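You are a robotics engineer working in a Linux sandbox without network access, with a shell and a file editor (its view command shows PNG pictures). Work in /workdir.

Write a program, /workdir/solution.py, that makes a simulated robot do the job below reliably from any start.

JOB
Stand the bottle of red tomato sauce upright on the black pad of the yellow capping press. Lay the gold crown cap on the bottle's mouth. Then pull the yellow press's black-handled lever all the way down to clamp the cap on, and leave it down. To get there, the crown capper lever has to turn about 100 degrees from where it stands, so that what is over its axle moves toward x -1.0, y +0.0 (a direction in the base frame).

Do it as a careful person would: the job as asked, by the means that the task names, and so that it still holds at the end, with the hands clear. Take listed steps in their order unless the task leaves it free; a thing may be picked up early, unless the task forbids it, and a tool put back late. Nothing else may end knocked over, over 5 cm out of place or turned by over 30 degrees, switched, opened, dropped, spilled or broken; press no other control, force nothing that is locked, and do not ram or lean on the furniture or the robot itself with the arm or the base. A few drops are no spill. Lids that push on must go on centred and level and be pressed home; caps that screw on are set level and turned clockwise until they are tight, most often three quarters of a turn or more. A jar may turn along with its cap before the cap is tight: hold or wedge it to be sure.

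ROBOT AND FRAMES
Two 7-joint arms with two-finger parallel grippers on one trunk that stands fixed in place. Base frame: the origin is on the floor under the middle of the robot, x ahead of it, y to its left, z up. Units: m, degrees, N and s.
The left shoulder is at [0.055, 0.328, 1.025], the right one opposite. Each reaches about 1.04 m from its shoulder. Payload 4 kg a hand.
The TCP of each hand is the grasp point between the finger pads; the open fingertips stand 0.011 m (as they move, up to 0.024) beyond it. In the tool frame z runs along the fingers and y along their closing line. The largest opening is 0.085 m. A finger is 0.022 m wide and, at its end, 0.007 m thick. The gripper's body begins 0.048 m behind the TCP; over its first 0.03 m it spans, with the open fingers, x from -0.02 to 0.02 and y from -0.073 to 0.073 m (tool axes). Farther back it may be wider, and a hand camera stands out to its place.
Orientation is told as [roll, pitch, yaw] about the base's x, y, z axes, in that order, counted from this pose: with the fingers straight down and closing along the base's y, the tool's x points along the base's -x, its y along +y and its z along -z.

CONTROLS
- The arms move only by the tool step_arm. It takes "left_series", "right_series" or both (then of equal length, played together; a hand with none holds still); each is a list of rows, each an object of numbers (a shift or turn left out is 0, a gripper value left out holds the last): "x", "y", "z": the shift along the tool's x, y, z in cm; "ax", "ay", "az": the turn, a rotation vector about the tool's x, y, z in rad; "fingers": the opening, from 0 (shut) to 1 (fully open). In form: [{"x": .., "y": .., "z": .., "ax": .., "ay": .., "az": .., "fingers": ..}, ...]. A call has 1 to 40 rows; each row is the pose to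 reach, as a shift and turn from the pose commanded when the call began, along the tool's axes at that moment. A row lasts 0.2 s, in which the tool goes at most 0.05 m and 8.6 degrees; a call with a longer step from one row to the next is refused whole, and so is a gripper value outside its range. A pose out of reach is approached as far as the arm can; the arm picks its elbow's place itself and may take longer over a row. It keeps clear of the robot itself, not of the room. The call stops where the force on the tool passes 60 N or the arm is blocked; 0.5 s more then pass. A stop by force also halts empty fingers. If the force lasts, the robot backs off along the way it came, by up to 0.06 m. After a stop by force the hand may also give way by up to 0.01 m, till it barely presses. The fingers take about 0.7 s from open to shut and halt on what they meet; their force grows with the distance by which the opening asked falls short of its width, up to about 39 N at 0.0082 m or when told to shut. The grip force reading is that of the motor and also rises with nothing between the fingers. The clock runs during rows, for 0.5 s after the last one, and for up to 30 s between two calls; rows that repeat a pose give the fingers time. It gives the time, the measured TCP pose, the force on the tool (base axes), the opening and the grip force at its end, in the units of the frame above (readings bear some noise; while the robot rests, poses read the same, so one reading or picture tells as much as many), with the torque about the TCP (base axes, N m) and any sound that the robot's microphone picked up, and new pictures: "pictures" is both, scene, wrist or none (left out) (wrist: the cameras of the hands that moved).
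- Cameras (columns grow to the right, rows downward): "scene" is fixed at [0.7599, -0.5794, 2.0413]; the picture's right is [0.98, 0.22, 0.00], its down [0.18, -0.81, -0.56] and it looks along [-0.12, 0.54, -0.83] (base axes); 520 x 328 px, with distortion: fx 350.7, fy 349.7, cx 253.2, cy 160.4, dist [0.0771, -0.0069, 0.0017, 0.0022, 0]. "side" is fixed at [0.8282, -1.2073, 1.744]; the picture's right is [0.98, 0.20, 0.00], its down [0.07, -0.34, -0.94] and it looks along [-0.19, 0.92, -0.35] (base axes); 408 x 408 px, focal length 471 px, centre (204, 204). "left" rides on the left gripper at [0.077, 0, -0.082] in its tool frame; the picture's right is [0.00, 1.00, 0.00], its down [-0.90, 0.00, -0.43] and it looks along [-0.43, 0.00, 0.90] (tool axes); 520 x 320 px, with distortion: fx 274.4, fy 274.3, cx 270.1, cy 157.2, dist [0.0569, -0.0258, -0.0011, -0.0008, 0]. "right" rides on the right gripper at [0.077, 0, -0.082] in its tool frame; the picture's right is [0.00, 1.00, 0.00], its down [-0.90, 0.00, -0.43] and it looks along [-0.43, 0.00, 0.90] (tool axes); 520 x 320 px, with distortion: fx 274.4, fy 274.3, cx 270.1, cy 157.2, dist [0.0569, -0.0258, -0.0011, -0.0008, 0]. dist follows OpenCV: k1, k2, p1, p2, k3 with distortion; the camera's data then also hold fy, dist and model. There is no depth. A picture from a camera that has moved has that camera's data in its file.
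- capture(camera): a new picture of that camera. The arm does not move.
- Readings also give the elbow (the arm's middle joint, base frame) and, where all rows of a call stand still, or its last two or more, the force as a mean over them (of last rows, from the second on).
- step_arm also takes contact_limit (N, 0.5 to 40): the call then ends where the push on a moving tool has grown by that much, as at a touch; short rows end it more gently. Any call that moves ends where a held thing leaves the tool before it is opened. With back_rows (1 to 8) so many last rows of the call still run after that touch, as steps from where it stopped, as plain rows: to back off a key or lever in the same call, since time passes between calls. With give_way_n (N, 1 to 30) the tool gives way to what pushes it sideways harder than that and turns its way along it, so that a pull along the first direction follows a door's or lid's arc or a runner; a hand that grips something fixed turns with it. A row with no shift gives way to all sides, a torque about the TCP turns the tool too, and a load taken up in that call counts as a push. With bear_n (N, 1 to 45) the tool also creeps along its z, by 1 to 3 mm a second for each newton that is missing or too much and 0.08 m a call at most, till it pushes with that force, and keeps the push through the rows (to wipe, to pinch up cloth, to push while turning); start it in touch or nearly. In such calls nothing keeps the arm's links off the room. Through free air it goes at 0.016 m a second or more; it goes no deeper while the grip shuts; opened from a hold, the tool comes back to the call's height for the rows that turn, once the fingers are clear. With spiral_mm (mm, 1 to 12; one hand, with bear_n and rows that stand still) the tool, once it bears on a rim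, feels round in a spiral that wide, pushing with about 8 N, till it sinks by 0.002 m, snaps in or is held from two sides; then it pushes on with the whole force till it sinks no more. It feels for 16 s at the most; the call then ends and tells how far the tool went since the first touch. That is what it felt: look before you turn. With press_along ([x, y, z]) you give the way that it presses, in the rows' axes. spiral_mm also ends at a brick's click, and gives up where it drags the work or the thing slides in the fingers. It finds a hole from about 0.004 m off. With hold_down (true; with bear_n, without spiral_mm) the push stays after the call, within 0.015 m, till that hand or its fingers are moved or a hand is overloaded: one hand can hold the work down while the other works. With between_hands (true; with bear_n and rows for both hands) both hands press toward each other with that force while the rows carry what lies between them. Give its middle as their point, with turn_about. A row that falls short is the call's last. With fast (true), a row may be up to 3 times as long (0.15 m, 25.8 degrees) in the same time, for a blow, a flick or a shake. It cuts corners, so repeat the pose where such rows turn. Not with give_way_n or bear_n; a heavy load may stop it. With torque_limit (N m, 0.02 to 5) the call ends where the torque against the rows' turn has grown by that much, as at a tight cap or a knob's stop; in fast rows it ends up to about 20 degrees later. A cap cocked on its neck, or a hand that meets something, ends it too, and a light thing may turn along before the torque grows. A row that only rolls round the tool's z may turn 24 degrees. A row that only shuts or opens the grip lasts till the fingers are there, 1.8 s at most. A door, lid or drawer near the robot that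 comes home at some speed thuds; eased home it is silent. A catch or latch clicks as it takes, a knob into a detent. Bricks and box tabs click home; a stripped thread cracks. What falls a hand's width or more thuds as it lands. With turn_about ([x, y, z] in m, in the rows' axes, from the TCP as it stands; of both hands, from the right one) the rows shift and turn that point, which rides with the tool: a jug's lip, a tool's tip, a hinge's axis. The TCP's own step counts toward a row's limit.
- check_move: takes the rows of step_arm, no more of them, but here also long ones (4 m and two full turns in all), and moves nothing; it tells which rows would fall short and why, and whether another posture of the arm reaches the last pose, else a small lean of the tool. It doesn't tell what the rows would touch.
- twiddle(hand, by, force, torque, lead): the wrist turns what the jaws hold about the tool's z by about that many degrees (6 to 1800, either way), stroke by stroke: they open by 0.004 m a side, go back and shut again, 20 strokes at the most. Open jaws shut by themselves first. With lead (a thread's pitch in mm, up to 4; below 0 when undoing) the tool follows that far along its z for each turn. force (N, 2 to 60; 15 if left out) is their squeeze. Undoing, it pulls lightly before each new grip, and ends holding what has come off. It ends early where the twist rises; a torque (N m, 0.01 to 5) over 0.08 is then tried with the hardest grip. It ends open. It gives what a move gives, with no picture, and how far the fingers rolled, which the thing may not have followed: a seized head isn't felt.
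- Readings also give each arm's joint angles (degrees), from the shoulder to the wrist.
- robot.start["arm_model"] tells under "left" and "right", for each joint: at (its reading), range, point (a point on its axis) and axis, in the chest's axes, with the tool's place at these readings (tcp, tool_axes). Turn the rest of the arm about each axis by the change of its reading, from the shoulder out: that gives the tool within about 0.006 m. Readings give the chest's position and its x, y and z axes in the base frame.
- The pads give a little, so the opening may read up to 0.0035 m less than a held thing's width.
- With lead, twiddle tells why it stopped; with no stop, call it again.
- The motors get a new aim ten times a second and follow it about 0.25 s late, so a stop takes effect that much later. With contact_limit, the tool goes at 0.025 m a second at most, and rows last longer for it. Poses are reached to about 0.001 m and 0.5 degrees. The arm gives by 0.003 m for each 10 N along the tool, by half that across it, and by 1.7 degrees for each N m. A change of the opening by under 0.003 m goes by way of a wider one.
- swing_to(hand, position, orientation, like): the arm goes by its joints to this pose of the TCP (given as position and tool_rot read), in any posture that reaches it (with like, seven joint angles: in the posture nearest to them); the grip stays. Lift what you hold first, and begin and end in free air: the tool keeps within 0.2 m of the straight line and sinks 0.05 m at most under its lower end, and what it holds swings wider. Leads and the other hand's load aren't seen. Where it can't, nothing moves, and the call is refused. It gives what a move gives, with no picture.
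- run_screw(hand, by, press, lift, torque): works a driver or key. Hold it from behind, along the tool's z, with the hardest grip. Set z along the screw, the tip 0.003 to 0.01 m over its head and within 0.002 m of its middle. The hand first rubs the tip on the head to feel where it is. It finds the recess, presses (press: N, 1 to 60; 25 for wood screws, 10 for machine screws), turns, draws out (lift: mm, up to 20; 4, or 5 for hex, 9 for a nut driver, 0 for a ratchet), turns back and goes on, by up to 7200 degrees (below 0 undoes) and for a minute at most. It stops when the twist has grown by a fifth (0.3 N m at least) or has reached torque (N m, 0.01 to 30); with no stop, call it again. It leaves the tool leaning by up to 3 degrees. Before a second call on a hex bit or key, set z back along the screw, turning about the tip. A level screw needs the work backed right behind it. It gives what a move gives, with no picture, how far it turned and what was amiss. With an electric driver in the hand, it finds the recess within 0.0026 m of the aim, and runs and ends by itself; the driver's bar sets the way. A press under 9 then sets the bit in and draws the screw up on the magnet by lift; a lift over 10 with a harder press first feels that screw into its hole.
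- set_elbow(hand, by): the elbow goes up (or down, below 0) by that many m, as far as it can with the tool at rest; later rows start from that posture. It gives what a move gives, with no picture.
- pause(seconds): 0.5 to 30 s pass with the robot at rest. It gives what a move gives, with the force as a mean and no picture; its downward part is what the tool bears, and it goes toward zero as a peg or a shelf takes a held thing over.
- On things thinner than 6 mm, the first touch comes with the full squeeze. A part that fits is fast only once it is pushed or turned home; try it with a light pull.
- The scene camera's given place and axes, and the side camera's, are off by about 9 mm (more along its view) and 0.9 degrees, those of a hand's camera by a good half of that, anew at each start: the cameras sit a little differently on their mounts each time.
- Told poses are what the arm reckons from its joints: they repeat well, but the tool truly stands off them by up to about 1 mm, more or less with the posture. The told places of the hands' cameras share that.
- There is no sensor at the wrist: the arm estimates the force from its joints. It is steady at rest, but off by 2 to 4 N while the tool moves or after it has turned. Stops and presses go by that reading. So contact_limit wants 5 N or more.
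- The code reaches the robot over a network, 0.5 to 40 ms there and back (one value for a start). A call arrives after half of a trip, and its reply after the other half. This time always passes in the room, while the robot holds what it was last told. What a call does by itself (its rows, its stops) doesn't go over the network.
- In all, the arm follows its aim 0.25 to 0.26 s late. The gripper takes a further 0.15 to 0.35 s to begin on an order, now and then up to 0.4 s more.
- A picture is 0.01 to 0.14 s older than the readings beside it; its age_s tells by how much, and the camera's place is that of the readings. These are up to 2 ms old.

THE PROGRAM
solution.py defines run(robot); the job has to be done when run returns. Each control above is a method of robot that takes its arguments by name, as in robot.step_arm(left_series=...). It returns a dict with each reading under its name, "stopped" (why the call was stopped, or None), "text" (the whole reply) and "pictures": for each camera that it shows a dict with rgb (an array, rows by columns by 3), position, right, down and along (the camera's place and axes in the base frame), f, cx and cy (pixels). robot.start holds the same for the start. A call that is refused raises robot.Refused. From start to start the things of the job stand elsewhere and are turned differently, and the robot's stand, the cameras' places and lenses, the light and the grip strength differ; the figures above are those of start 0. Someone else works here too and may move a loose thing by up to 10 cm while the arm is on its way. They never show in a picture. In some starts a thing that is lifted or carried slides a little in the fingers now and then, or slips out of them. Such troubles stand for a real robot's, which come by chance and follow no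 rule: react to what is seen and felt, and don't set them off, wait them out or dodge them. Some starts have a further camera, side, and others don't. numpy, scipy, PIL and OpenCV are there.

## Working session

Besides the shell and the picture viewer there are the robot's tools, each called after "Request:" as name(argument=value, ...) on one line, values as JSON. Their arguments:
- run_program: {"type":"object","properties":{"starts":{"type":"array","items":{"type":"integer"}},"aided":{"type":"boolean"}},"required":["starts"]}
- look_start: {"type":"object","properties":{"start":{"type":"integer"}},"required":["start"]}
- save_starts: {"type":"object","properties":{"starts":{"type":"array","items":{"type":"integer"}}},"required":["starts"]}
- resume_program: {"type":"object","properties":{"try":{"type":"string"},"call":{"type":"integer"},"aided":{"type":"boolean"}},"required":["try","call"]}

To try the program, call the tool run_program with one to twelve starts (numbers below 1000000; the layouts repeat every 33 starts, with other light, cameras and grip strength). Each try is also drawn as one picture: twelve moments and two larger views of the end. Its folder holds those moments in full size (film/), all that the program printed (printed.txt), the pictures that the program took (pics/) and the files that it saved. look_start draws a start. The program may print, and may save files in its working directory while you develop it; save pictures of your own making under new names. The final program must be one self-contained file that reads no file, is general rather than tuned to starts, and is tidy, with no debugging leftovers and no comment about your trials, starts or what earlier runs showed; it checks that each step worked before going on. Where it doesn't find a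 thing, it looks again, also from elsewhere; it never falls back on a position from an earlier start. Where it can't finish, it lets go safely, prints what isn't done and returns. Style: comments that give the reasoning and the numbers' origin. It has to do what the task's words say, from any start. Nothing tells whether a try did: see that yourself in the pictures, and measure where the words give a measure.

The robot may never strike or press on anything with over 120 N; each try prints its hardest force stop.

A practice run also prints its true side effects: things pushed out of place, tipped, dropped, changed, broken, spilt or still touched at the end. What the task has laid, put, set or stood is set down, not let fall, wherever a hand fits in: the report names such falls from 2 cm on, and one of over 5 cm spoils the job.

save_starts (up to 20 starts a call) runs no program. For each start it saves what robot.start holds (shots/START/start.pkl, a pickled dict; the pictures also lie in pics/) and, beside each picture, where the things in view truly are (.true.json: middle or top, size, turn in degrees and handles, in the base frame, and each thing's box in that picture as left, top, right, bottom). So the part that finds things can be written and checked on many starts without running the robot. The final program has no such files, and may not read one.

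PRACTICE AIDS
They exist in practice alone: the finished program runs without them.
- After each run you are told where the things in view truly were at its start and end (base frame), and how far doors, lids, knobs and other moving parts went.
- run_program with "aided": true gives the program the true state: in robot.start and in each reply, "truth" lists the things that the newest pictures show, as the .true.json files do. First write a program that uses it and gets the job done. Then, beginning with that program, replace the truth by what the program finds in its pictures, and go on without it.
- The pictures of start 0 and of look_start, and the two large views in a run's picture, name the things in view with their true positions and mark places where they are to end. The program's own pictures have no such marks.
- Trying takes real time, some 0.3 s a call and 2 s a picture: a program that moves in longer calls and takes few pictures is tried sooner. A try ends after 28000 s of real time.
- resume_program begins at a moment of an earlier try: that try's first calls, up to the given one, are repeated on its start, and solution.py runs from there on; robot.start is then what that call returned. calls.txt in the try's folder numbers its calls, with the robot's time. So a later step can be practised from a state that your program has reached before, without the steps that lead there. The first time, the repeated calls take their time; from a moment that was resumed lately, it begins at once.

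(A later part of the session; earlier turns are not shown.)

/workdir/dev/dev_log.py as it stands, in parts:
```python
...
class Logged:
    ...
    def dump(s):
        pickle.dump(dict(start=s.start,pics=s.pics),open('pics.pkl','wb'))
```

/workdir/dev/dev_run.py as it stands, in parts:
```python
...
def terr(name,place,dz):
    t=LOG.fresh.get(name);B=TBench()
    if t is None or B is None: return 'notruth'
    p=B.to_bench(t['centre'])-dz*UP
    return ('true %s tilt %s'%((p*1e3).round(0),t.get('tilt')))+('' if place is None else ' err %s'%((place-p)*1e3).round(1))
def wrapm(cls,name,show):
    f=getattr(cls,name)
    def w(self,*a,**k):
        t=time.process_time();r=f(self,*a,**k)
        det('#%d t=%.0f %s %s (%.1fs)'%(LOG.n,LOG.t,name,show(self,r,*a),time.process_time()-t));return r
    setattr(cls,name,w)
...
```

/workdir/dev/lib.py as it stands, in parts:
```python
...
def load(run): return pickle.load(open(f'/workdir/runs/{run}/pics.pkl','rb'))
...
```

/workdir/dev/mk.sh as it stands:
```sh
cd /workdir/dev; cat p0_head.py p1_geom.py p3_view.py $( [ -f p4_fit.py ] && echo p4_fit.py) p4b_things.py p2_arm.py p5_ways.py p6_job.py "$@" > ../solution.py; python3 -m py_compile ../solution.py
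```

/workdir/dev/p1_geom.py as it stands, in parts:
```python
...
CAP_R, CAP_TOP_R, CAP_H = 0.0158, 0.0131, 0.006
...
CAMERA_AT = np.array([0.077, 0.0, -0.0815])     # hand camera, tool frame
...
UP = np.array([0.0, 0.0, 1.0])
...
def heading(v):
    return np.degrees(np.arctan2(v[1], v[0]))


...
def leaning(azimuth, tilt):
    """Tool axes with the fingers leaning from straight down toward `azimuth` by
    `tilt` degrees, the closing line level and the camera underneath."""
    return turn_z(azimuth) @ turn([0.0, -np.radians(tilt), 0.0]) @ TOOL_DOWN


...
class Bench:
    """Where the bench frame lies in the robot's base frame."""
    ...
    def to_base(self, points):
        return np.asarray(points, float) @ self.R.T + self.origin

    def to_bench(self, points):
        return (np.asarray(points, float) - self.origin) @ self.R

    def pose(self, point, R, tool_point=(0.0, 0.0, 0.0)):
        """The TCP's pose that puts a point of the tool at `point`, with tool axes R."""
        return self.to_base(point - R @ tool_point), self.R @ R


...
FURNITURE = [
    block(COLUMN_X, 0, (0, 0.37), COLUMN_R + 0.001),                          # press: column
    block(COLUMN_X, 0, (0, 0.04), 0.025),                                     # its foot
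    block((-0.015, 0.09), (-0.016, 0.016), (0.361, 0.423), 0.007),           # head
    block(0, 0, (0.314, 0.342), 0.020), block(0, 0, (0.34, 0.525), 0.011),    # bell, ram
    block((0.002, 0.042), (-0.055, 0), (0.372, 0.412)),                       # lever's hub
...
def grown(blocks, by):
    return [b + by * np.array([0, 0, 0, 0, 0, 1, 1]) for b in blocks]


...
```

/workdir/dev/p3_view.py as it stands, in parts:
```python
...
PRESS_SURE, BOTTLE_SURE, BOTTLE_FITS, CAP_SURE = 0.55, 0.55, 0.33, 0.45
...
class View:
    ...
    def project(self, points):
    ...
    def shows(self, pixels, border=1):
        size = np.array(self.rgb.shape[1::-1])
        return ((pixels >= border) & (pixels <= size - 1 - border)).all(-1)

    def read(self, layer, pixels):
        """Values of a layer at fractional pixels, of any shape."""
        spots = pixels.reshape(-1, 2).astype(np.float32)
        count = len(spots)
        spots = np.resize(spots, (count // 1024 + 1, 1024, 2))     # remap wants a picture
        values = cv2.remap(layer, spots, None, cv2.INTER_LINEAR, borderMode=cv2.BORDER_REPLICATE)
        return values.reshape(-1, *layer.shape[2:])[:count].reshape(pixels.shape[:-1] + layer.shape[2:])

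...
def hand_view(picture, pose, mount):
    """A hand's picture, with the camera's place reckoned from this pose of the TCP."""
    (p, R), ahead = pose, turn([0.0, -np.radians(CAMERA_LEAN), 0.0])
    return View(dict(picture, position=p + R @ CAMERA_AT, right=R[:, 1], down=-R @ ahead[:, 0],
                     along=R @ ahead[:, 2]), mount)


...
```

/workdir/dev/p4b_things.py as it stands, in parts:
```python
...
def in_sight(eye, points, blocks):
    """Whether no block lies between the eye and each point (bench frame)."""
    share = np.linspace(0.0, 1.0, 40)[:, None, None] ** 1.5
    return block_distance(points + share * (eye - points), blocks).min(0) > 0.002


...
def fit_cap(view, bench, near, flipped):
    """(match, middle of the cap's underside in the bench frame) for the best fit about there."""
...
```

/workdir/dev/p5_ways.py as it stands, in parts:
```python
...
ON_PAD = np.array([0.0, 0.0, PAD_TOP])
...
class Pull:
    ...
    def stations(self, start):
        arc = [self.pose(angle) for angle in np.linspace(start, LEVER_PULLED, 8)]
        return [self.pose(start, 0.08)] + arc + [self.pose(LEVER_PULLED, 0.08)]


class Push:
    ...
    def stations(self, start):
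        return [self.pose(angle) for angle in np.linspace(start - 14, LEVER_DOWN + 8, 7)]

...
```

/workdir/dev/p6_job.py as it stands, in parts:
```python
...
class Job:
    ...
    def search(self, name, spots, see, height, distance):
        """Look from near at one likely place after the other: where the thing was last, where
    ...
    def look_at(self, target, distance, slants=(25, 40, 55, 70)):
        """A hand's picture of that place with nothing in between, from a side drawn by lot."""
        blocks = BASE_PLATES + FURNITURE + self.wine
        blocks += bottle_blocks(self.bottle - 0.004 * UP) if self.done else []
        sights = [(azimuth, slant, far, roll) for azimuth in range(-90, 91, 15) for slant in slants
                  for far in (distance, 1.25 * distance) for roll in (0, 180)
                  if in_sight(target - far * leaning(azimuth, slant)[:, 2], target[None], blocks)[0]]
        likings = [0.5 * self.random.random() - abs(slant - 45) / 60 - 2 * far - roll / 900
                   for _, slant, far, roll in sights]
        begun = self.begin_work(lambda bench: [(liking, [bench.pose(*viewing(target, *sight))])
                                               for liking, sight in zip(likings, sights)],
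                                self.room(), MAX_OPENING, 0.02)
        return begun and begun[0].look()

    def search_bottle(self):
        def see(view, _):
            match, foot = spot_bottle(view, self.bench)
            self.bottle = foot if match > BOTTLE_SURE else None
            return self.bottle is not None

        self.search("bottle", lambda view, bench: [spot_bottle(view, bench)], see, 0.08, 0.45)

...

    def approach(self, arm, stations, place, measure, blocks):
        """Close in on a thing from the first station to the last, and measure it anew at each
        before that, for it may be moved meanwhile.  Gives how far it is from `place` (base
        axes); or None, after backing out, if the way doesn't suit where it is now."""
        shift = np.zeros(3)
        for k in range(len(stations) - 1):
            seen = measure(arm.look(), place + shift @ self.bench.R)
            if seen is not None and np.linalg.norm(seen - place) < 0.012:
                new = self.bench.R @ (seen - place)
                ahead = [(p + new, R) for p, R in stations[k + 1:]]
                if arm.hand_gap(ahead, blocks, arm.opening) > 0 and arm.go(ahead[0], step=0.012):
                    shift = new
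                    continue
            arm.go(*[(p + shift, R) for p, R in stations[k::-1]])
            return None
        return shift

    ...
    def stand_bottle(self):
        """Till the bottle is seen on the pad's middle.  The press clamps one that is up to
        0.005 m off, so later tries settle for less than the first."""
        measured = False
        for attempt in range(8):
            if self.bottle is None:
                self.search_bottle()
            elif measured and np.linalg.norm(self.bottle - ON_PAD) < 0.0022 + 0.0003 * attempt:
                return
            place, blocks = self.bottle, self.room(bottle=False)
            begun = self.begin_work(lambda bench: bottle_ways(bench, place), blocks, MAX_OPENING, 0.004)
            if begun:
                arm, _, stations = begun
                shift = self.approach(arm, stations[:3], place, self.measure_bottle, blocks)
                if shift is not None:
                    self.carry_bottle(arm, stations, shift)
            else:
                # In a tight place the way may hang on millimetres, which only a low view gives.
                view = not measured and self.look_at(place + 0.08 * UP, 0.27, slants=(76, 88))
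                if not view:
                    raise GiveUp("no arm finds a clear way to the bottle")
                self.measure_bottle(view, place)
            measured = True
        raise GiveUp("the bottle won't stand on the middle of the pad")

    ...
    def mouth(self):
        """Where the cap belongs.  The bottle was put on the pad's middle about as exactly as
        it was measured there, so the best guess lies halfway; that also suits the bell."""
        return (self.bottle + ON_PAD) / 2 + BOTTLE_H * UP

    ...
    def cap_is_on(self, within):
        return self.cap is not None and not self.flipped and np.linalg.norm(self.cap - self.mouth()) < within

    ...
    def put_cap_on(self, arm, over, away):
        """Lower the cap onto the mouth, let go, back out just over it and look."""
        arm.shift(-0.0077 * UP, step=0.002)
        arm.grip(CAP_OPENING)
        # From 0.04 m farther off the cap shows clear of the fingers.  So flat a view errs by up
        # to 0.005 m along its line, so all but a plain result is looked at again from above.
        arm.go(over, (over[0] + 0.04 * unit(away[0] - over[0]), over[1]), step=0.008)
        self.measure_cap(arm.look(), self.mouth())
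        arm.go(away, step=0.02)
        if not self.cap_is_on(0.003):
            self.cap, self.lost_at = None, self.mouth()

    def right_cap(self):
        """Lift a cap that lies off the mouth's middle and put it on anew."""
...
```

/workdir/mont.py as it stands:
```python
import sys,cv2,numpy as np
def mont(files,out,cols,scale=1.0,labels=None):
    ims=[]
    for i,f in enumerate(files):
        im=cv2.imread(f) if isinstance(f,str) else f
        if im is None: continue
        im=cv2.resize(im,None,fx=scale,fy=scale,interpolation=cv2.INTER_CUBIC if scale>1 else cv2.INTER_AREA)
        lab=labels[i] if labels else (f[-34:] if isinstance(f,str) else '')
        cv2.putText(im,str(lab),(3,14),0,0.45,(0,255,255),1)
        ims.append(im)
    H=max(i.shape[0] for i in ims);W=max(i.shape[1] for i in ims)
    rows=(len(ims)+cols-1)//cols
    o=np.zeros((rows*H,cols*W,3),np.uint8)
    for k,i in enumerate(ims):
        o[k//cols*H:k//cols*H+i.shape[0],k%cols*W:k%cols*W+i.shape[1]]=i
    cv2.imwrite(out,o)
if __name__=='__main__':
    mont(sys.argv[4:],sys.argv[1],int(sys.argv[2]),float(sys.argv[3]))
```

```bash
cd /workdir/runs; grep -n "CAP_SURE" ../dev/p*.py; echo; awk '/#153 /{f=1} f' 066_start3025/detail.txt | grep -E -B4 "fit_cap 0\.[0-9]+ \[[^]]* 2[23][0-9]\.?[0-9]*\] $" | grep -E "22[0-9]\.|23[0-9]\." | cut -c1-90 | head -20; echo; grep -E "^#(15[0-9]|1[6-9][0-9]) " 066_start3008/detail.txt | cut -c1-130 | head -12; echo; grep -E "measure_cap|put_cap_on" 066_start3008/detail.txt | cut -c1-110 | awk 'NR<=4 || /put_cap|230\./' | head -14; cd ..; python3 - <<'E'
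import pickle,cv2,numpy as np
from mont import mont
D=pickle.load(open('runs/066_start3025/pics.pkl','rb'))
P=[p for p in D['pics'] if p['cam'] in('left','right') and p['n']>=150]
print([(p['n'],p['cam']) for p in P])
sel=[p for p in P if p['n'] in (152,158)]
near=[p for p in P if 'crown cap' in p['truth'] and p['n']>158]
print([p['n'] for p in near])
ims=[np.ascontiguousarray(p['pic']['rgb'][...,::-1]) for p in sel+near[:2]]
mont(ims,'chk3025.png',2,1.3,[str(p['n']) for p in sel+near[:2]])
E
```

```text
../dev/p3_view.py:6:PRESS_SURE, BOTTLE_SURE, BOTTLE_FITS, CAP_SURE = 0.55, 0.55, 0.33, 0.45
../dev/p6_job.py:261:        if match < CAP_SURE:
../dev/p6_job.py:265:        if match < CAP_SURE:

       fit_cap 0.40 [  3.1  -0.8 229.5] 

#154 t=218 begin_work ('left', 78) (0.4s)
#155 t=218 look_at  (0.5s)
#155 t=218 measure_cap [106.1 111.6   0. ]  true [107. 111.   0.] tilt 0 err [-0.9  0.6 -0. ] (0.1s)
#158 t=223 begin_work ('left', 159) (1.5s)
#159 t=223 measure_cap [106.5 111.5   0. ]  true [107. 111.   0.] tilt 0 err [-0.5  0.5 -0. ] (0.1s)
#161 t=225 measure_cap [107.5 110.9   0. ]  true [107. 111.   0.] tilt 0 err [ 0.5 -0.1 -0. ] (0.1s)
#162 t=226 approach [ 1.5 -0.6  0. ] (0.2s)
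#165 t=230 carry_cap False w=0.0444 (0.0s)
#169 t=235 begin_work ('left', 78) (0.3s)
#170 t=235 look_at  (0.5s)
#170 t=235 measure_cap None  true [161. 171.   0.] tilt 0 (0.3s)
#170 t=235 begin_work None (0.0s)

#155 t=218 measure_cap [106.1 111.6   0. ]  true [107. 111.   0.] tilt 0 err [-0.9  0.6 -0. ] (0.1s)
#159 t=223 measure_cap [106.5 111.5   0. ]  true [107. 111.   0.] tilt 0 err [-0.5  0.5 -0. ] (0.1s)
#161 t=225 measure_cap [107.5 110.9   0. ]  true [107. 111.   0.] tilt 0 err [ 0.5 -0.1 -0. ] (0.1s)
#170 t=235 measure_cap None  true [161. 171.   0.] tilt 0 (0.3s)
#276 t=436 measure_cap [  2.   -1.7 230. ]  true [  1.  -2. 230.] tilt 0 err [1.  0.3 0. ] (0.1s)
#277 t=438 put_cap_on  (0.1s)
[(152, 'left'), (158, 'left'), (161, 'left'), (164, 'left'), (169, 'left'), (176, 'left'), (183, 'left'), (189, 'left'), (203, 'left'), (214, 'right'), (220, 'right'), (224, 'right'), (228, 'right'), (236, 'right'), (247, 'left'), (250, 'left'), (253, 'left'), (258, 'left'), (265, 'left'), (273, 'left'), (279, 'left'), (293, 'left'), (308, 'left')]
[161, 164, 169, 176, 183, 189, 203, 214, 220, 224, 228, 236, 247, 250, 253, 258, 265, 273, 279, 293, 308]
```

View /workdir/chk3025.png

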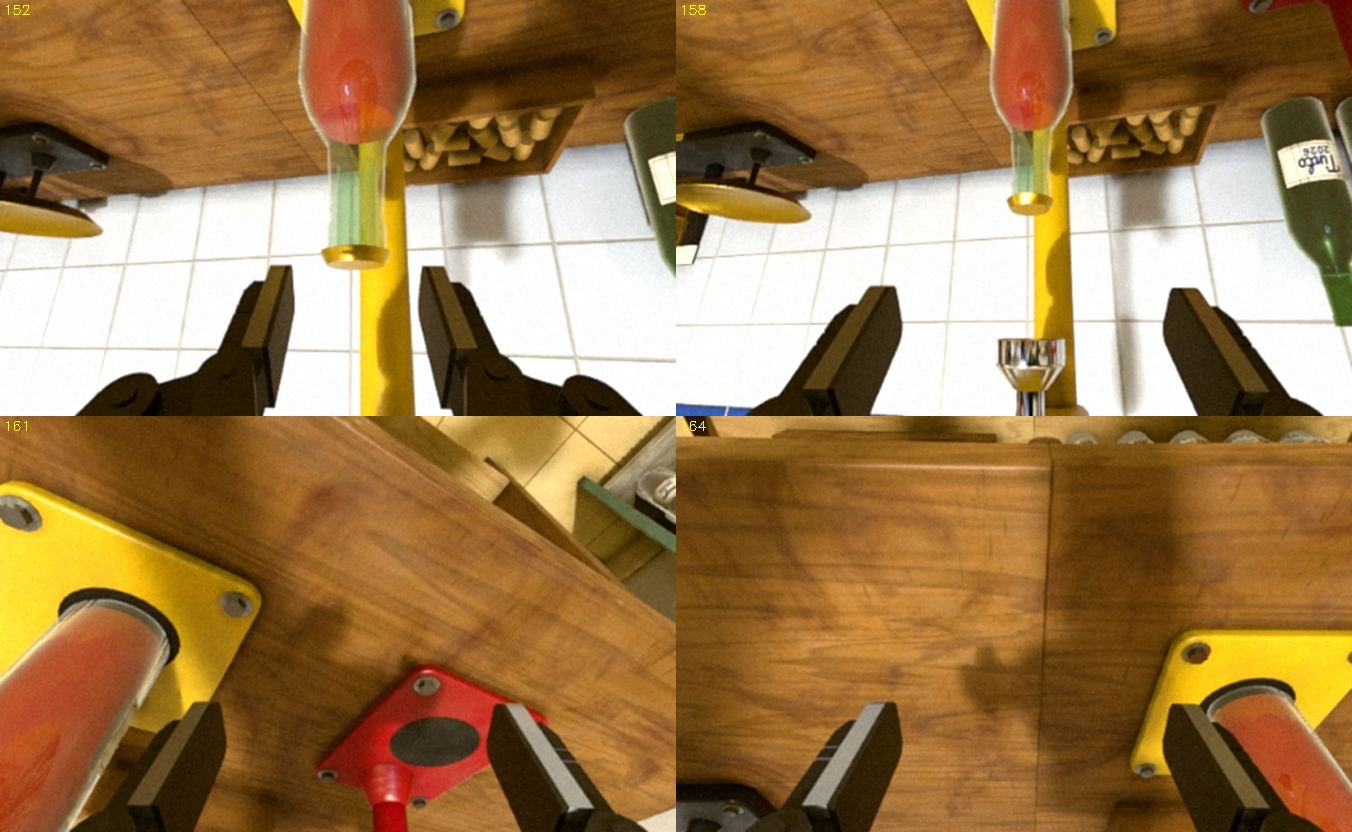

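```bash
cd /workdir/runs; echo "== 3025 second round"; grep -E "^#(22[89]|23[0-9]|24[0-9]) " 066_start3025/detail.txt | cut -c1-100 | head -14; grep -A3 -B3 "^#236 .*look_at" 066_start3025/detail.txt | cut -c1-90; echo "== 3008 cap"; grep -E "^#(16[0-9]|1[7-9][0-9]|2[0-7][0-9]) |grip" 066_start3008/detail.txt | awk '/#162/{f=1} f' | grep -vE "look_at|measure_cap None" | cut -c1-100 | uniq -c | head -24; python3 - <<'E'
import re,glob,numpy as np
rows=[]
for f in sorted(glob.glob('0[456]*_start*/detail.txt')):
    L=[l for l in open(f) if l.startswith('#')]
    for i,l in enumerate(L):
        if ' approach [' in l and i>=2 and all('measure_bottle' in L[i-k] and 'err' in L[i-k] for k in(1,2)):
            g=lambda s,k:np.array(re.search(k+r' \[([^]]*)\]',s).group(1).split(),float)
            far,near=g(L[i-2],'err'),g(L[i-1],'err');t=g(L[i-1],'true')
            rows.append((t[2]>5,far[:2],near[:2],f))
for pad in(False,True):
    R=[r for r in rows if r[0]==pad]
    for name,w in(('far',0),('mean',.5),('near',1)):
        e=np.array([np.linalg.norm((1-w)*r[1]+w*r[2]) for r in R])
        print('pad' if pad else 'bench',name,len(e),'median %.1f p90 %.1f max %.1f'%(np.median(e),np.percentile(e,90),e.max()))
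E
```

```text
== 3025 second round
#228 t=365 calibrate right True [-1.   0.4 -0.1] n=4 wine [318. 403.  13. 103.]
#235 t=379 begin_work ('right', 84) (2.3s)
#236 t=379 look_at  (2.4s)
#236 t=379 measure_cap None  true [  2.  -1. 230.] tilt 0 (0.1s)
#246 t=398 begin_work ('left', 86) (0.5s)
#247 t=398 look_at  (0.6s)
#247 t=398 measure_cap None  true [  2.  -1. 230.] tilt 0 (0.3s)
#249 t=401 begin_work ('left', 100) (0.6s)
       fit_press 
#228 t=365 calibrate right True [-1.   0.4 -0.1] n=4 wine [318. 403.  13. 103.]
#235 t=379 begin_work ('right', 84) (2.3s)
#236 t=379 look_at  (2.4s)
       fit_cap 0.29 [-114.9 -689.2    0.2] 
       fit_cap 0.23 [-117.5 -688.7    0.2] F
       cap_spots 
== 3008 cap
      1 #162 t=226 approach [ 1.5 -0.6  0. ] (0.2s)
      1 #165 t=230 carry_cap False w=0.0444 (0.0s)
      1 #169 t=235 begin_work ('left', 78) (0.3s)
      1 #170 t=235 begin_work None (0.0s)
      1 #172 t=238 begin_work ('left', 100) (0.7s)
      1 #175 t=242 begin_work ('left', 56) (0.6s)
      1 #179 t=249 begin_work ('left', 114) (0.6s)
      1 #185 t=264 begin_work ('left', 53) (1.1s)
      1 #190 t=271 begin_work ('left', 97) (0.3s)
      1 #197 t=283 begin_work ('left', 85) (0.9s)
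      1 #207 t=304 begin_work ('left', 117) (0.8s)
      1 #208 t=304 begin_work None (0.0s)
      1 #230 t=347 calibrate right True [-2.7 -3.  -1. ] n=4 wine [243. 358.   8. 103.]
      1 #236 t=361 begin_work ('right', 120) (2.6s)
      1 #249 t=387 begin_work ('left', 76) (0.4s)
      1 #250 t=387 measure_cap [164.4 171.5   0. ]  true [161. 171.   0.] tilt 0 err [ 3.4  0.5 -0. ] (0.3s)
      1 #260 t=409 begin_work ('left', 215) (1.3s)
      1 #261 t=409 measure_cap [162.3 171.7   0. ]  true [161. 171.   0.] tilt 0 err [ 1.3  0.7 -0. ] (0.0s)
      1 #263 t=411 measure_cap [160.9 171.7   0. ]  true [161. 171.   0.] tilt 0 err [-0.1  0.7 -0. ] (0.1s)
      1 #264 t=413 approach [-3.6  0.2  0. ] (0.1s)
      1 #268 t=423 carry_cap True w=0.0316 (0.0s)
      1 #269 t=425 carry_cap True w=0.0316 (0.0s)
      1 #272 t=431 carry_cap True w=0.0312 (0.0s)
      1 #276 t=436 measure_cap [  2.   -1.7 230. ]  true [  1.  -2. 230.] tilt 0 err [1.  0.3 0. ] (0.1s)
bench far 19 median 2.0 p90 4.1 max 8.5
bench mean 19 median 1.5 p90 3.5 max 8.1
bench near 19 median 1.5 p90 3.6 max 7.7
pad far 16 median 1.4 p90 2.2 max 4.7
pad mean 16 median 1.1 p90 1.8 max 4.2
pad near 16 median 1.7 p90 3.3 max 3.7
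```

```bash
cd /workdir; ls runs/0[3-6]*_start*/pics.pkl | wc -l; nproc; sed -n 1,60p dev/p3_view.py | grep -nE "class |def " ; grep -n "class View" -A34 dev/p3_view.py | head -60; grep -n "def hand_view" -A10 dev/p*.py; grep -n "def viewing" -A10 dev/p1_geom.py; grep -n "def in_sight" -A8 dev/p*.py; grep -n "^FURNITURE\|^PRESS\|^COLUMN\|^def press_blocks\|^CORKER" dev/p1_geom.py
```

```text
31
2
9:def ramp(value, zero, one):
13:class View:
17:    def __init__(self, picture, mount=None):
43:    def place(self, mount):
47:    def flat(self, points):
53:    def project(self, points):
13:class View:
14-    """One picture with its camera.  `mount` corrects the camera's told place: a shift
15-    and a rotation vector, both in the camera's own axes."""
16-
17-    def __init__(self, picture, mount=None):
18-        self.picture, self.rgb = picture, picture["rgb"].astype(np.float32)
19-        self.told_position = np.array(picture["position"], float)
20-        axes = np.array([picture["right"], picture["down"], picture["along"]], float).T
21-        self.told_axes = Rotation.from_matrix(axes).as_matrix()
22-        self.focal = np.array([picture["f"], picture.get("fy", picture["f"])], float)
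23-        self.centre = np.array([picture["cx"], picture["cy"]], float)
24-        self.dist = np.array(picture.get("dist", np.zeros(5)), float)
25-        self.sway = np.zeros((6, 7))       # what a radian of each joint adds to that correction
26-        self.place(np.zeros(6) if mount is None else mount)
27-
28-        # Wood, tiles, steel and shadows have G close to (R + B) / 2 in any light.  The
29-        # excess of G, as a share of the brightness, is about +0.2 on yellow paint and
30-        # gold, -0.18 on the sauce and -0.42 on red paint.
31-        r, g, b = cv2.split(cv2.GaussianBlur(self.rgb, (0, 0), 0.6))
32-        self.bright = np.maximum(np.maximum(r, g), b)
33-        tint = (g - (r + b) / 2) / (self.bright + 8)
34-        self.tint = tint - np.median(tint[np.abs(tint) < 0.1])       # less the colour cast
35-        self.warmth = (r - g) / (self.bright + 8)
36-        self.yellow = ramp(self.tint, 0.05, 0.12) * ramp(self.warmth, 0.02, 0.1)
37-        self.red = ramp(self.tint, -0.2, -0.3)
38-        self.dark = ramp(self.bright, 85, 55) * (1 - self.red)       # pads read 25 to 60
39-        self.paint = self.yellow * (1 - self.dark)
40-        self.sauce = (ramp(self.tint, -0.05, -0.10) * (r > b)        # not the blue tiles
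41-                      * (1 - cv2.dilate(self.red, np.ones((3, 3)))))
42-
43-    def place(self, mount):
44-        self.position = self.told_position + self.told_axes @ mount[:3]
45-        self.axes = self.told_axes @ turn(mount[3:])
46-
47-    def flat(self, points):
dev/p3_view.py:82:def hand_view(picture, pose, mount):
dev/p3_view.py-83-    """A hand's picture, with the camera's place reckoned from this pose of the TCP."""
dev/p3_view.py-84-    (p, R), ahead = pose, turn([0.0, -np.radians(CAMERA_LEAN), 0.0])
dev/p3_view.py-85-    return View(dict(picture, position=p + R @ CAMERA_AT, right=R[:, 1], down=-R @ ahead[:, 0],
dev/p3_view.py-86-                     along=R @ ahead[:, 2]), mount)
dev/p3_view.py-87-
dev/p3_view.py-88-
dev/p3_view.py-89-def lattice(xs, ys, zs):
dev/p3_view.py-90-    return np.stack(np.meshgrid(xs, ys, zs, indexing="ij"), -1).reshape(-1, 3)
dev/p3_view.py-91-
dev/p3_view.py-92-
67:def viewing(target, azimuth, slant, distance, roll=0.0):
68-    """Tool pose whose camera looks at `target` from `distance`, toward `azimuth`
69-    and `slant` degrees off straight down, rolled about its line of sight."""
70-    sight = leaning(azimuth, slant)[:, 2]
71-    R = turn(np.radians(roll) * sight) @ leaning(azimuth, slant - CAMERA_LEAN)
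72-    return target - distance * sight - R @ CAMERA_AT, R
73-
74-
75-def angle_between(R, S):
76-    return np.degrees(np.arccos(np.clip((np.sum(R * S) - 1.0) / 2, -1.0, 1.0)))
77-
dev/p4b_things.py:16:def in_sight(eye, points, blocks):
dev/p4b_things.py-17-    """Whether no block lies between the eye and each point (bench frame)."""
dev/p4b_things.py-18-    share = np.linspace(0.0, 1.0, 40)[:, None, None] ** 1.5
dev/p4b_things.py-19-    return block_distance(points + share * (eye - points), blocks).min(0) > 0.002
dev/p4b_things.py-20-
dev/p4b_things.py-21-
dev/p4b_things.py-22-def around(place, reach, step):
dev/p4b_things.py-23-    offsets = np.arange(-reach, reach + step / 2, step)
dev/p4b_things.py-24-    return place + lattice(offsets, offsets, 0.0)
7:CORKER_Y = 0.26           # the red corker stands beside the press, on a like base plate
8:COLUMN_X, COLUMN_R = 0.075, 0.016              # of both
242:FURNITURE = [
```

```bash
cd /workdir/runs; grep -A9 "^#247 .*look_at" 066_start3025/detail.txt | cut -c1-100; cd ../dev; sed -n 242,275p p1_geom.py; cat > c60.py <<'E'
# fit of a cap at the mouth in all logged hand pictures, with the cap truly there or not
import sys,pickle,glob,numpy as np
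src=''.join(open(f).read() for f in ['p0_head.py','p1_geom.py','p3_view.py','p4_fit.py','p4b_things.py','p2_arm.py','p5_ways.py','p6_job.py'])
exec(src)
out=[]
for f in sorted(glob.glob('../runs/0[3-6]*_start*/pics.pkl')):
    D=pickle.load(open(f,'rb'));T={}
    for p in D['pics']:
        T.update(p['truth'])
        if p['cam'] not in('left','right') or p['bench'] is None or 'sauce bottle' not in T or 'crown cap' not in T or 'capper bottle stand' not in T: continue
        b=np.array(T['sauce bottle']['centre']);pad=np.array(T['capper bottle stand']['top']);c=np.array(T['crown cap']['centre'])
        if np.linalg.norm(b[:2]-pad[:2])>0.006 or c[2]<0: continue
        B=Bench(*p['bench']);v=hand_view(p['pic'],p['pose'],p['mount'])
        m=B.to_bench(b)+0.11*UP;eye=B.to_bench(v.position);d=np.linalg.norm(eye-m)
        px=v.project(B.to_base(m)[None])
        if d>0.37 or (B.to_base(m)-v.position)@v.axes[:,2]<0.05 or not v.shows(px,15)[0]: continue
        on=np.linalg.norm(B.to_bench(c)-m)<0.012
        s,pl=fit_cap(v,B,m,False)
        e=m-eye
        out.append(dict(f=f,n=p['n'],tag=p['tag'],on=on,s=s,d=d,az=np.degrees(np.arctan2(e[1],e[0])),sl=np.degrees(np.arccos(-e[2]/d)),err=(pl-B.to_bench(c)+0.003*UP)*1e3,held='raise_cap' in p['tag'] and 'put_cap_on' not in p['tag']))
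pickle.dump(out,open('mouth.pkl','wb'))
for on in(True,False):
    for kind in('put_cap_on','other'):
        R=[o for o in out if o['on']==on and ('put_cap_on' in o['tag'])==(kind=='put_cap_on')]
        if not R: continue
        s=np.array([o['s'] for o in R]);print(on,kind,len(R),np.percentile(s,[0,10,50,90,100]).round(2))
        if kind=='other':
            for o in sorted(R,key=lambda o:o['s'],reverse=not on)[:14 if on else 6]: print('   ',o['f'][8:21],o['n'],'%.2f d %.2f az %.0f sl %.0f'%(o['s'],o['d'],o['az'],o['sl']),o['err'].round(1) if on else '',o['tag'][-30:])
        elif on:
            e=np.array([np.linalg.norm(o['err'][:2]) for o in R]);print('    err',np.percentile(e,[50,90,100]).round(1))
E
time python3 c60.py
```

```text
#247 t=398 look_at  (0.6s)
       fit_cap 0.44 [  2.1  -0.6 230. ] 
       fit_cap 0.22 [ -5.    1.4 229.9] F
       cap_spots 0.38[ 10. -52.] 0.36[126.  40.] 0.33[34. 60.]
       fit_cap 0.28 [ 15.4 -54.7  10.4] 
       fit_cap 0.33 [ 10.2 -52.2  10.2] F
       fit_cap 0.29 [125.6  36.5   0. ] 
       fit_cap 0.20 [128.   35.5   0.2] F
       fit_cap 0.20 [27.5 55.9  9.9] 
       fit_cap 0.15 [25.  55.7  9.7] F
FURNITURE = [
    block(COLUMN_X, 0, (0, 0.37), COLUMN_R + 0.001),                          # press: column
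    block(COLUMN_X, 0, (0, 0.04), 0.025),                                     # its foot
    block((-0.015, 0.09), (-0.016, 0.016), (0.361, 0.423), 0.007),           # head
    block(0, 0, (0.314, 0.342), 0.020), block(0, 0, (0.34, 0.525), 0.011),    # bell, ram
    block((0.002, 0.042), (-0.055, 0), (0.372, 0.412)),                       # lever's hub
    block(COLUMN_X, CORKER_Y, (0, 0.52), COLUMN_R + 0.001),                   # corker: column
    block(COLUMN_X, CORKER_Y, (0, 0.04), 0.025),                              # its foot
    block((-0.02, 0.09), (0.24, 0.28), (0.30, 0.37), 0.008),                  # funnel
    block((-0.02, 0.09), (0.21, 0.28), (0.49, 0.58), 0.008),                  # head
    block(0, 0.26, (0.42, 0.68), 0.012),                                      # ram
    block((0.02, 0.09), 0.216, (0.55, 0.86), 0.018),                          # lever
    block((0.189, 0.37), (-0.08, 0.191), (0, 0.046)),                         # tray of corks
    block(0.2, (-0.775, -0.525), (0, 0.125), 0.1),                            # scales
    block(0.2, -0.65, (0, 0.22), 0.05),                                       # their pointer
    block(-0.05, (-0.72, -0.46), (0, 0.065), 0.025),                          # their weights
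    block((-0.12, 0.0), (-0.88, -0.76), (0, 0.045)),                          # soap
    block((0.385, 2), (-3, 3), (-1, 2)),                                      # wall
    block((0.15, 0.4), (-0.9, 0.6), (0.78, 1.2)),                             # shelf on it
    block((-3, 0.4), (0.68, 2), (-1, 2)),                                     # pantry shelves
    block((-0.25, 0.4), (-2, -0.9), (-1, 0.0)),                               # barrel's stand
    block((-0.1, 0.4), (-2, -0.92), (0, 0.65)),                               # barrel
]
# The robot's plate, mast and head, in the base frame.
TRUNK = [block((-0.08, 0.2), (-0.48, 0.48), (0.6, 0.745)), block(-0.03, 0, (0.7, 1.52), 0.035),
         block((-0.11, 0.09), (-0.11, 0.11), (1.48, 1.63))]
# All the room that the bottle may take up, body and neck, till it is found.
ANY_BOTTLE = [block((-0.2, 0.39), (-0.6, 0.5), (0, 0.17)),
              block((-0.185, 0.39), (-0.6, 0.5), (0, PAD_TOP + BOTTLE_H))]


def wine_blocks(firsts):
    """The row of three wine bottles, whose first one stands at any of these places."""
    (x, y, _), (far, left, _) = np.min(firsts, 0), np.max(firsts, 0)
True put_cap_on 33 [0.6  0.65 0.73 0.8  0.89]
    err [1.3 3.1 5.7]
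True other 20 [0.13 0.37 0.51 0.68 0.83]
    062_start2011 178 0.13 d 0.36 az 8 sl 85 [-1.5 -8.6  0.8] /begin_work/cal/calibrate/look
    062_start2011 171 0.30 d 0.29 az 27 sl 68 [-5.2 -5.8  1.4] /begin_work/cal/calibrate/look
    062_start2011 175 0.38 d 0.29 az 27 sl 68 [ 6.2 -4.7  1.6] /begin_work/cal/calibrate/look
    062_start2005 196 0.38 d 0.33 az 29 sl 84 [18.1 10.4  1. ] /begin_work/cal/calibrate/look
    062_start1987 164 0.39 d 0.27 az 50 sl 66 [-3.4  2.7  1.3] /begin_work/cal/calibrate/look
    066_start3025 158 0.40 d 0.24 az -14 sl 69 [ 2.8 -1.1 -1.1] search_cap/search/look_at/look
    066_start3025 247 0.45 d 0.24 az -14 sl 54 [ 1.1 -0.7 -0.6] search_cap/search/look_at/look
    062_start2005 188 0.46 d 0.27 az 51 sl 66 [-5.3 -4.   1.3] /begin_work/cal/calibrate/look
    037_start9/pi 184 0.50 d 0.24 az -15 sl 53 [ 1.9 -0.1 -1.7] search_cap/search/look_at/look
    037_start222/ 119 0.51 d 0.24 az 0 sl 52 [ 0.6 -0.6 -0.5] search_cap/search/look_at/look
    062_start2011 167 0.51 d 0.31 az 52 sl 84 [ 4.8 10.5  2.9] /begin_work/cal/calibrate/look
    062_start1987 172 0.52 d 0.33 az 29 sl 84 [-2.2 -2.9 -2.3] /begin_work/cal/calibrate/look
    062_start2005 184 0.59 d 0.31 az 53 sl 84 [3.  7.3 2.1] /begin_work/cal/calibrate/look
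    062_start1987 160 0.59 d 0.31 az 52 sl 84 [2.6 2.  2.1] /begin_work/cal/calibrate/look
False other 62 [-0.08  0.07  0.19  0.23  0.35]
    066_start3008 110 0.35 d 0.26 az -45 sl 122  stand_bottle/carry_bottle/look
    066_start3008 129 0.33 d 0.26 az -45 sl 122  stand_bottle/carry_bottle/look
    066_start3008 148 0.33 d 0.26 az -45 sl 122  stand_bottle/carry_bottle/look
    031_start121/ 14 0.30 d 0.24 az 46 sl 44  find_press/cal/calibrate/look
    030_start121/ 14 0.28 d 0.24 az 46 sl 44  find_press/cal/calibrate/look
    062_start2002 144 0.24 d 0.27 az -45 sl 121  stand_bottle/carry_bottle/look
real	0m10.632s
user	0m6.334s
sys	0m0.623s
```

```bash
cd /workdir/dev; python3 - <<'E'
import pickle
for o in sorted([o for o in pickle.load(open('mouth.pkl','rb')) if 'look_at' in o['tag'] and o['sl']<90],key=lambda o:(o['on'],abs(o['az']))): print(o['on'],'%.2f az %.0f sl %.0f'%(o['s'],o['az'],o['sl']),o['err'][:2].round(1) if o['on'] else '')
def sub(f,a,b):
    s=open(f).read();assert s.count(a)==1,(f,a,s.count(a));open(f,'w').write(s.replace(a,b))
J='p6_job.py'
sub(J,'''        """A hand's picture of that place with nothing in between, from a side drawn by lot."""
''','''        """A hand's picture of that place with nothing in between, from a side drawn by lot; if
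        possible without the yellow column right behind it, against which gold hardly shows."""
        def before_column(azimuth, slant):
            behind = target + 0.15 * leaning(azimuth, slant)[:, 2]
            return not in_sight(behind, target[None], grown(FURNITURE[:1], CAP_R))[0]

''')
sub(J,'''        likings = [0.5 * self.random.random() - abs(slant - 45) / 60 - 2 * far - roll / 900
                   for _, slant, far, roll in sights]
''','''        likings = [0.5 * self.random.random() - abs(slant - 45) / 60 - 2 * far - roll / 900
                   - 0.4 * before_column(azimuth, slant) for azimuth, slant, far, roll in sights]
''')
sub(J,'''    def approach(self, arm, stations, place, measure, blocks):
        """Close in on a thing from the first station to the last, and measure it anew at each
        before that, for it may be moved meanwhile.  Gives how far it is from `place` (base
        axes); or None, after backing out, if the way doesn't suit where it is now."""
''','''    def approach(self, arm, stations, place, measure, blocks, trust=1.0):
        """Close in on a thing from the first station to the last, and measure it anew at each
        before that, for it may be moved meanwhile; a later look has the weight `trust`.  Gives
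        how far it is from `place` (base axes); or None, after backing out, if the way doesn't
        suit where it is now."""
''')
sub(J,'''                new = self.bench.R @ (seen - place)
''','''                new = shift + (trust if k else 1.0) * (self.bench.R @ (seen - place) - shift)
''')
sub(J,'''        for attempt in range(8):
            if self.bottle is None:
                self.search_bottle()
            elif measured and np.linalg.norm(self.bottle - ON_PAD) < 0.0022 + 0.0003 * attempt:
''','''        for attempt in range(10):
            if self.bottle is None:
                self.search_bottle()
            elif measured and np.linalg.norm(self.bottle - ON_PAD) < min(0.002 + 0.0005 * attempt, 0.005):
''')
sub(J,'''                shift = self.approach(arm, stations[:3], place, self.measure_bottle, blocks)
''','''                # The nearer picture cuts off the bottle's foot, so it is no better than the first.
                shift = self.approach(arm, stations[:3], place, self.measure_bottle, blocks, trust=0.5)
''')
sub(J,'''        if not self.cap_is_on(0.003):
            self.cap, self.lost_at = None, self.mouth()

''','''        if not (self.cap_is_on(0.003) or (self.cap_is_on(CAP_R) and self.confirm_cap())):
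            self.cap, self.lost_at = None, self.mouth()

    def confirm_cap(self):
        """Measure a cap that was just seen on the mouth once more.  Since it is known to be there,
        a weaker fit will do: the bare mouth matches by 0.3 at most, the cap by 0.4 at least."""
        view = self.look_at(self.cap + CAP_H * UP, 0.24)
        if not view:
            return True
        match, place = fit_cap(view, self.bench, self.cap, False)
        self.cap = np.r_[place[:2], self.cap[2]]
        return match > CAP_FITS

''')
sub('p3_view.py','PRESS_SURE, BOTTLE_SURE, BOTTLE_FITS, CAP_SURE = 0.55, 0.55, 0.33, 0.45','PRESS_SURE, BOTTLE_SURE, BOTTLE_FITS, CAP_SURE, CAP_FITS = 0.55, 0.55, 0.33, 0.45, 0.33')
open('dev_force.py','w').write('''

# ---- dev: always take the second look at the cap on the mouth
_cio=_Job.cap_is_on
_Job.cap_is_on=lambda s,w: w!=0.003 and _cio(s,w)
wrapm(_Job,'confirm_cap',lambda s,r:'%s %s %s az %.0f'%(r,(s.cap*1e3).round(1),terr('crown cap',s.cap,0.003),heading(s.cap-s.bench.to_bench(s.working.pose[0]+s.working.pose[1]@CAMERA_AT))))
''')
E
sed -n 1,8p p3_view.py; grep -n "def grown" -A6 p1_geom.py; grep -n "def heading" -A3 p1_geom.py; cat c50.py | head -30
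```

```text
True 0.51 az 0 sl 52 [ 0.6 -0.6]
True 0.45 az -14 sl 54 [ 1.1 -0.7]
True 0.40 az -14 sl 69 [ 2.8 -1.1]
True 0.50 az -15 sl 53 [ 1.9 -0.1]
True 0.71 az 15 sl 39 [-1.4 -0.6]
True 0.68 az -29 sl 54 [ 0.3 -0. ]
True 0.68 az 59 sl 70 [-1.1 -1.6]
True 0.83 az 77 sl 54 [ 1.3 -1.5]


# ------------------------------------------------------------------ pictures
# Least matches that count as a find.  Each lies between what the thing itself scores in
# poor light and the best that anything else in the room does.
PRESS_SURE, BOTTLE_SURE, BOTTLE_FITS, CAP_SURE, CAP_FITS = 0.55, 0.55, 0.33, 0.45, 0.33


279:def grown(blocks, by):
280-    return [b + by * np.array([0, 0, 0, 0, 0, 1, 1]) for b in blocks]
281-
282-
283-def bottle_blocks(foot, spare=0.0):
284-    """The bottle, with `spare` more all round."""
285-    x, y, z = foot
53:def heading(v):
54-    return np.degrees(np.arctan2(v[1], v[0]))
55-
56-
import pickle,json,glob
exec(open('/workdir/old_dummy.py').read()) if False else None
exec(open('/workdir/dev/old/clean_v10.py').read())
for stn in (10,32,18):
    S0=pickle.load(open(f'/workdir/shots/{stn}/start.pkl','rb'))
    class Rb: start=S0
    T={}
    for f in glob.glob('/workdir/shots/%d/pics/*.true.json'%stn):
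        j=json.load(open(f)); j=j if isinstance(j,list) else j.get('things',j)
        for t in j: T[t['name']]=t
    q=T['capper bottle stand']
    job=Job(Rb);B=job.bench=Bench(q['top'][0],q['top'][1],q['yaw']+90);job.doubt=0
    job.bottle=B.to_bench(T['sauce bottle']['centre'])*(1,1,0);job.done=1
    cap=standing(B.to_bench(T['crown cap']['centre']));S=np.array([-0.075,-0.21,0.0])
    for az in (20,0,-20):
        takes=list(range(-60,91,10))
        ways=[(0,[B.pose(p,R,CAP_GRIP) for p,R in cap_taking(cap,take)[1]+[(np.array([-0.14,cap[1],0.03]),leaning(take,45)),(np.array([-0.14,-0.2,0.03]),leaning(az,45)),(S+0.02*UP,leaning(az,45))]]) for take in takes]
        r=job.rank(ways,job.room(),CAP_OPENING,job.arms,0.002)
        print(stn,az,cap.round(3),[(e[1].name,takes[e[2]],round(e[0],2)) for e in r[:3]],[round(float(job.arms[1].hand_gap(w[1],job.room(),CAP_OPENING)),3) for w in ways[4:10]])
```

```bash
cd /workdir/dev; sh mk.sh; cp ../solution.py old/clean_v12.py; sh mk.sh dev_log.py dev_run.py dev_force.py; python3 -m pyflakes old/clean_v12.py 2>&1 | head
```

```text
python3.13: No module named pyflakes
```

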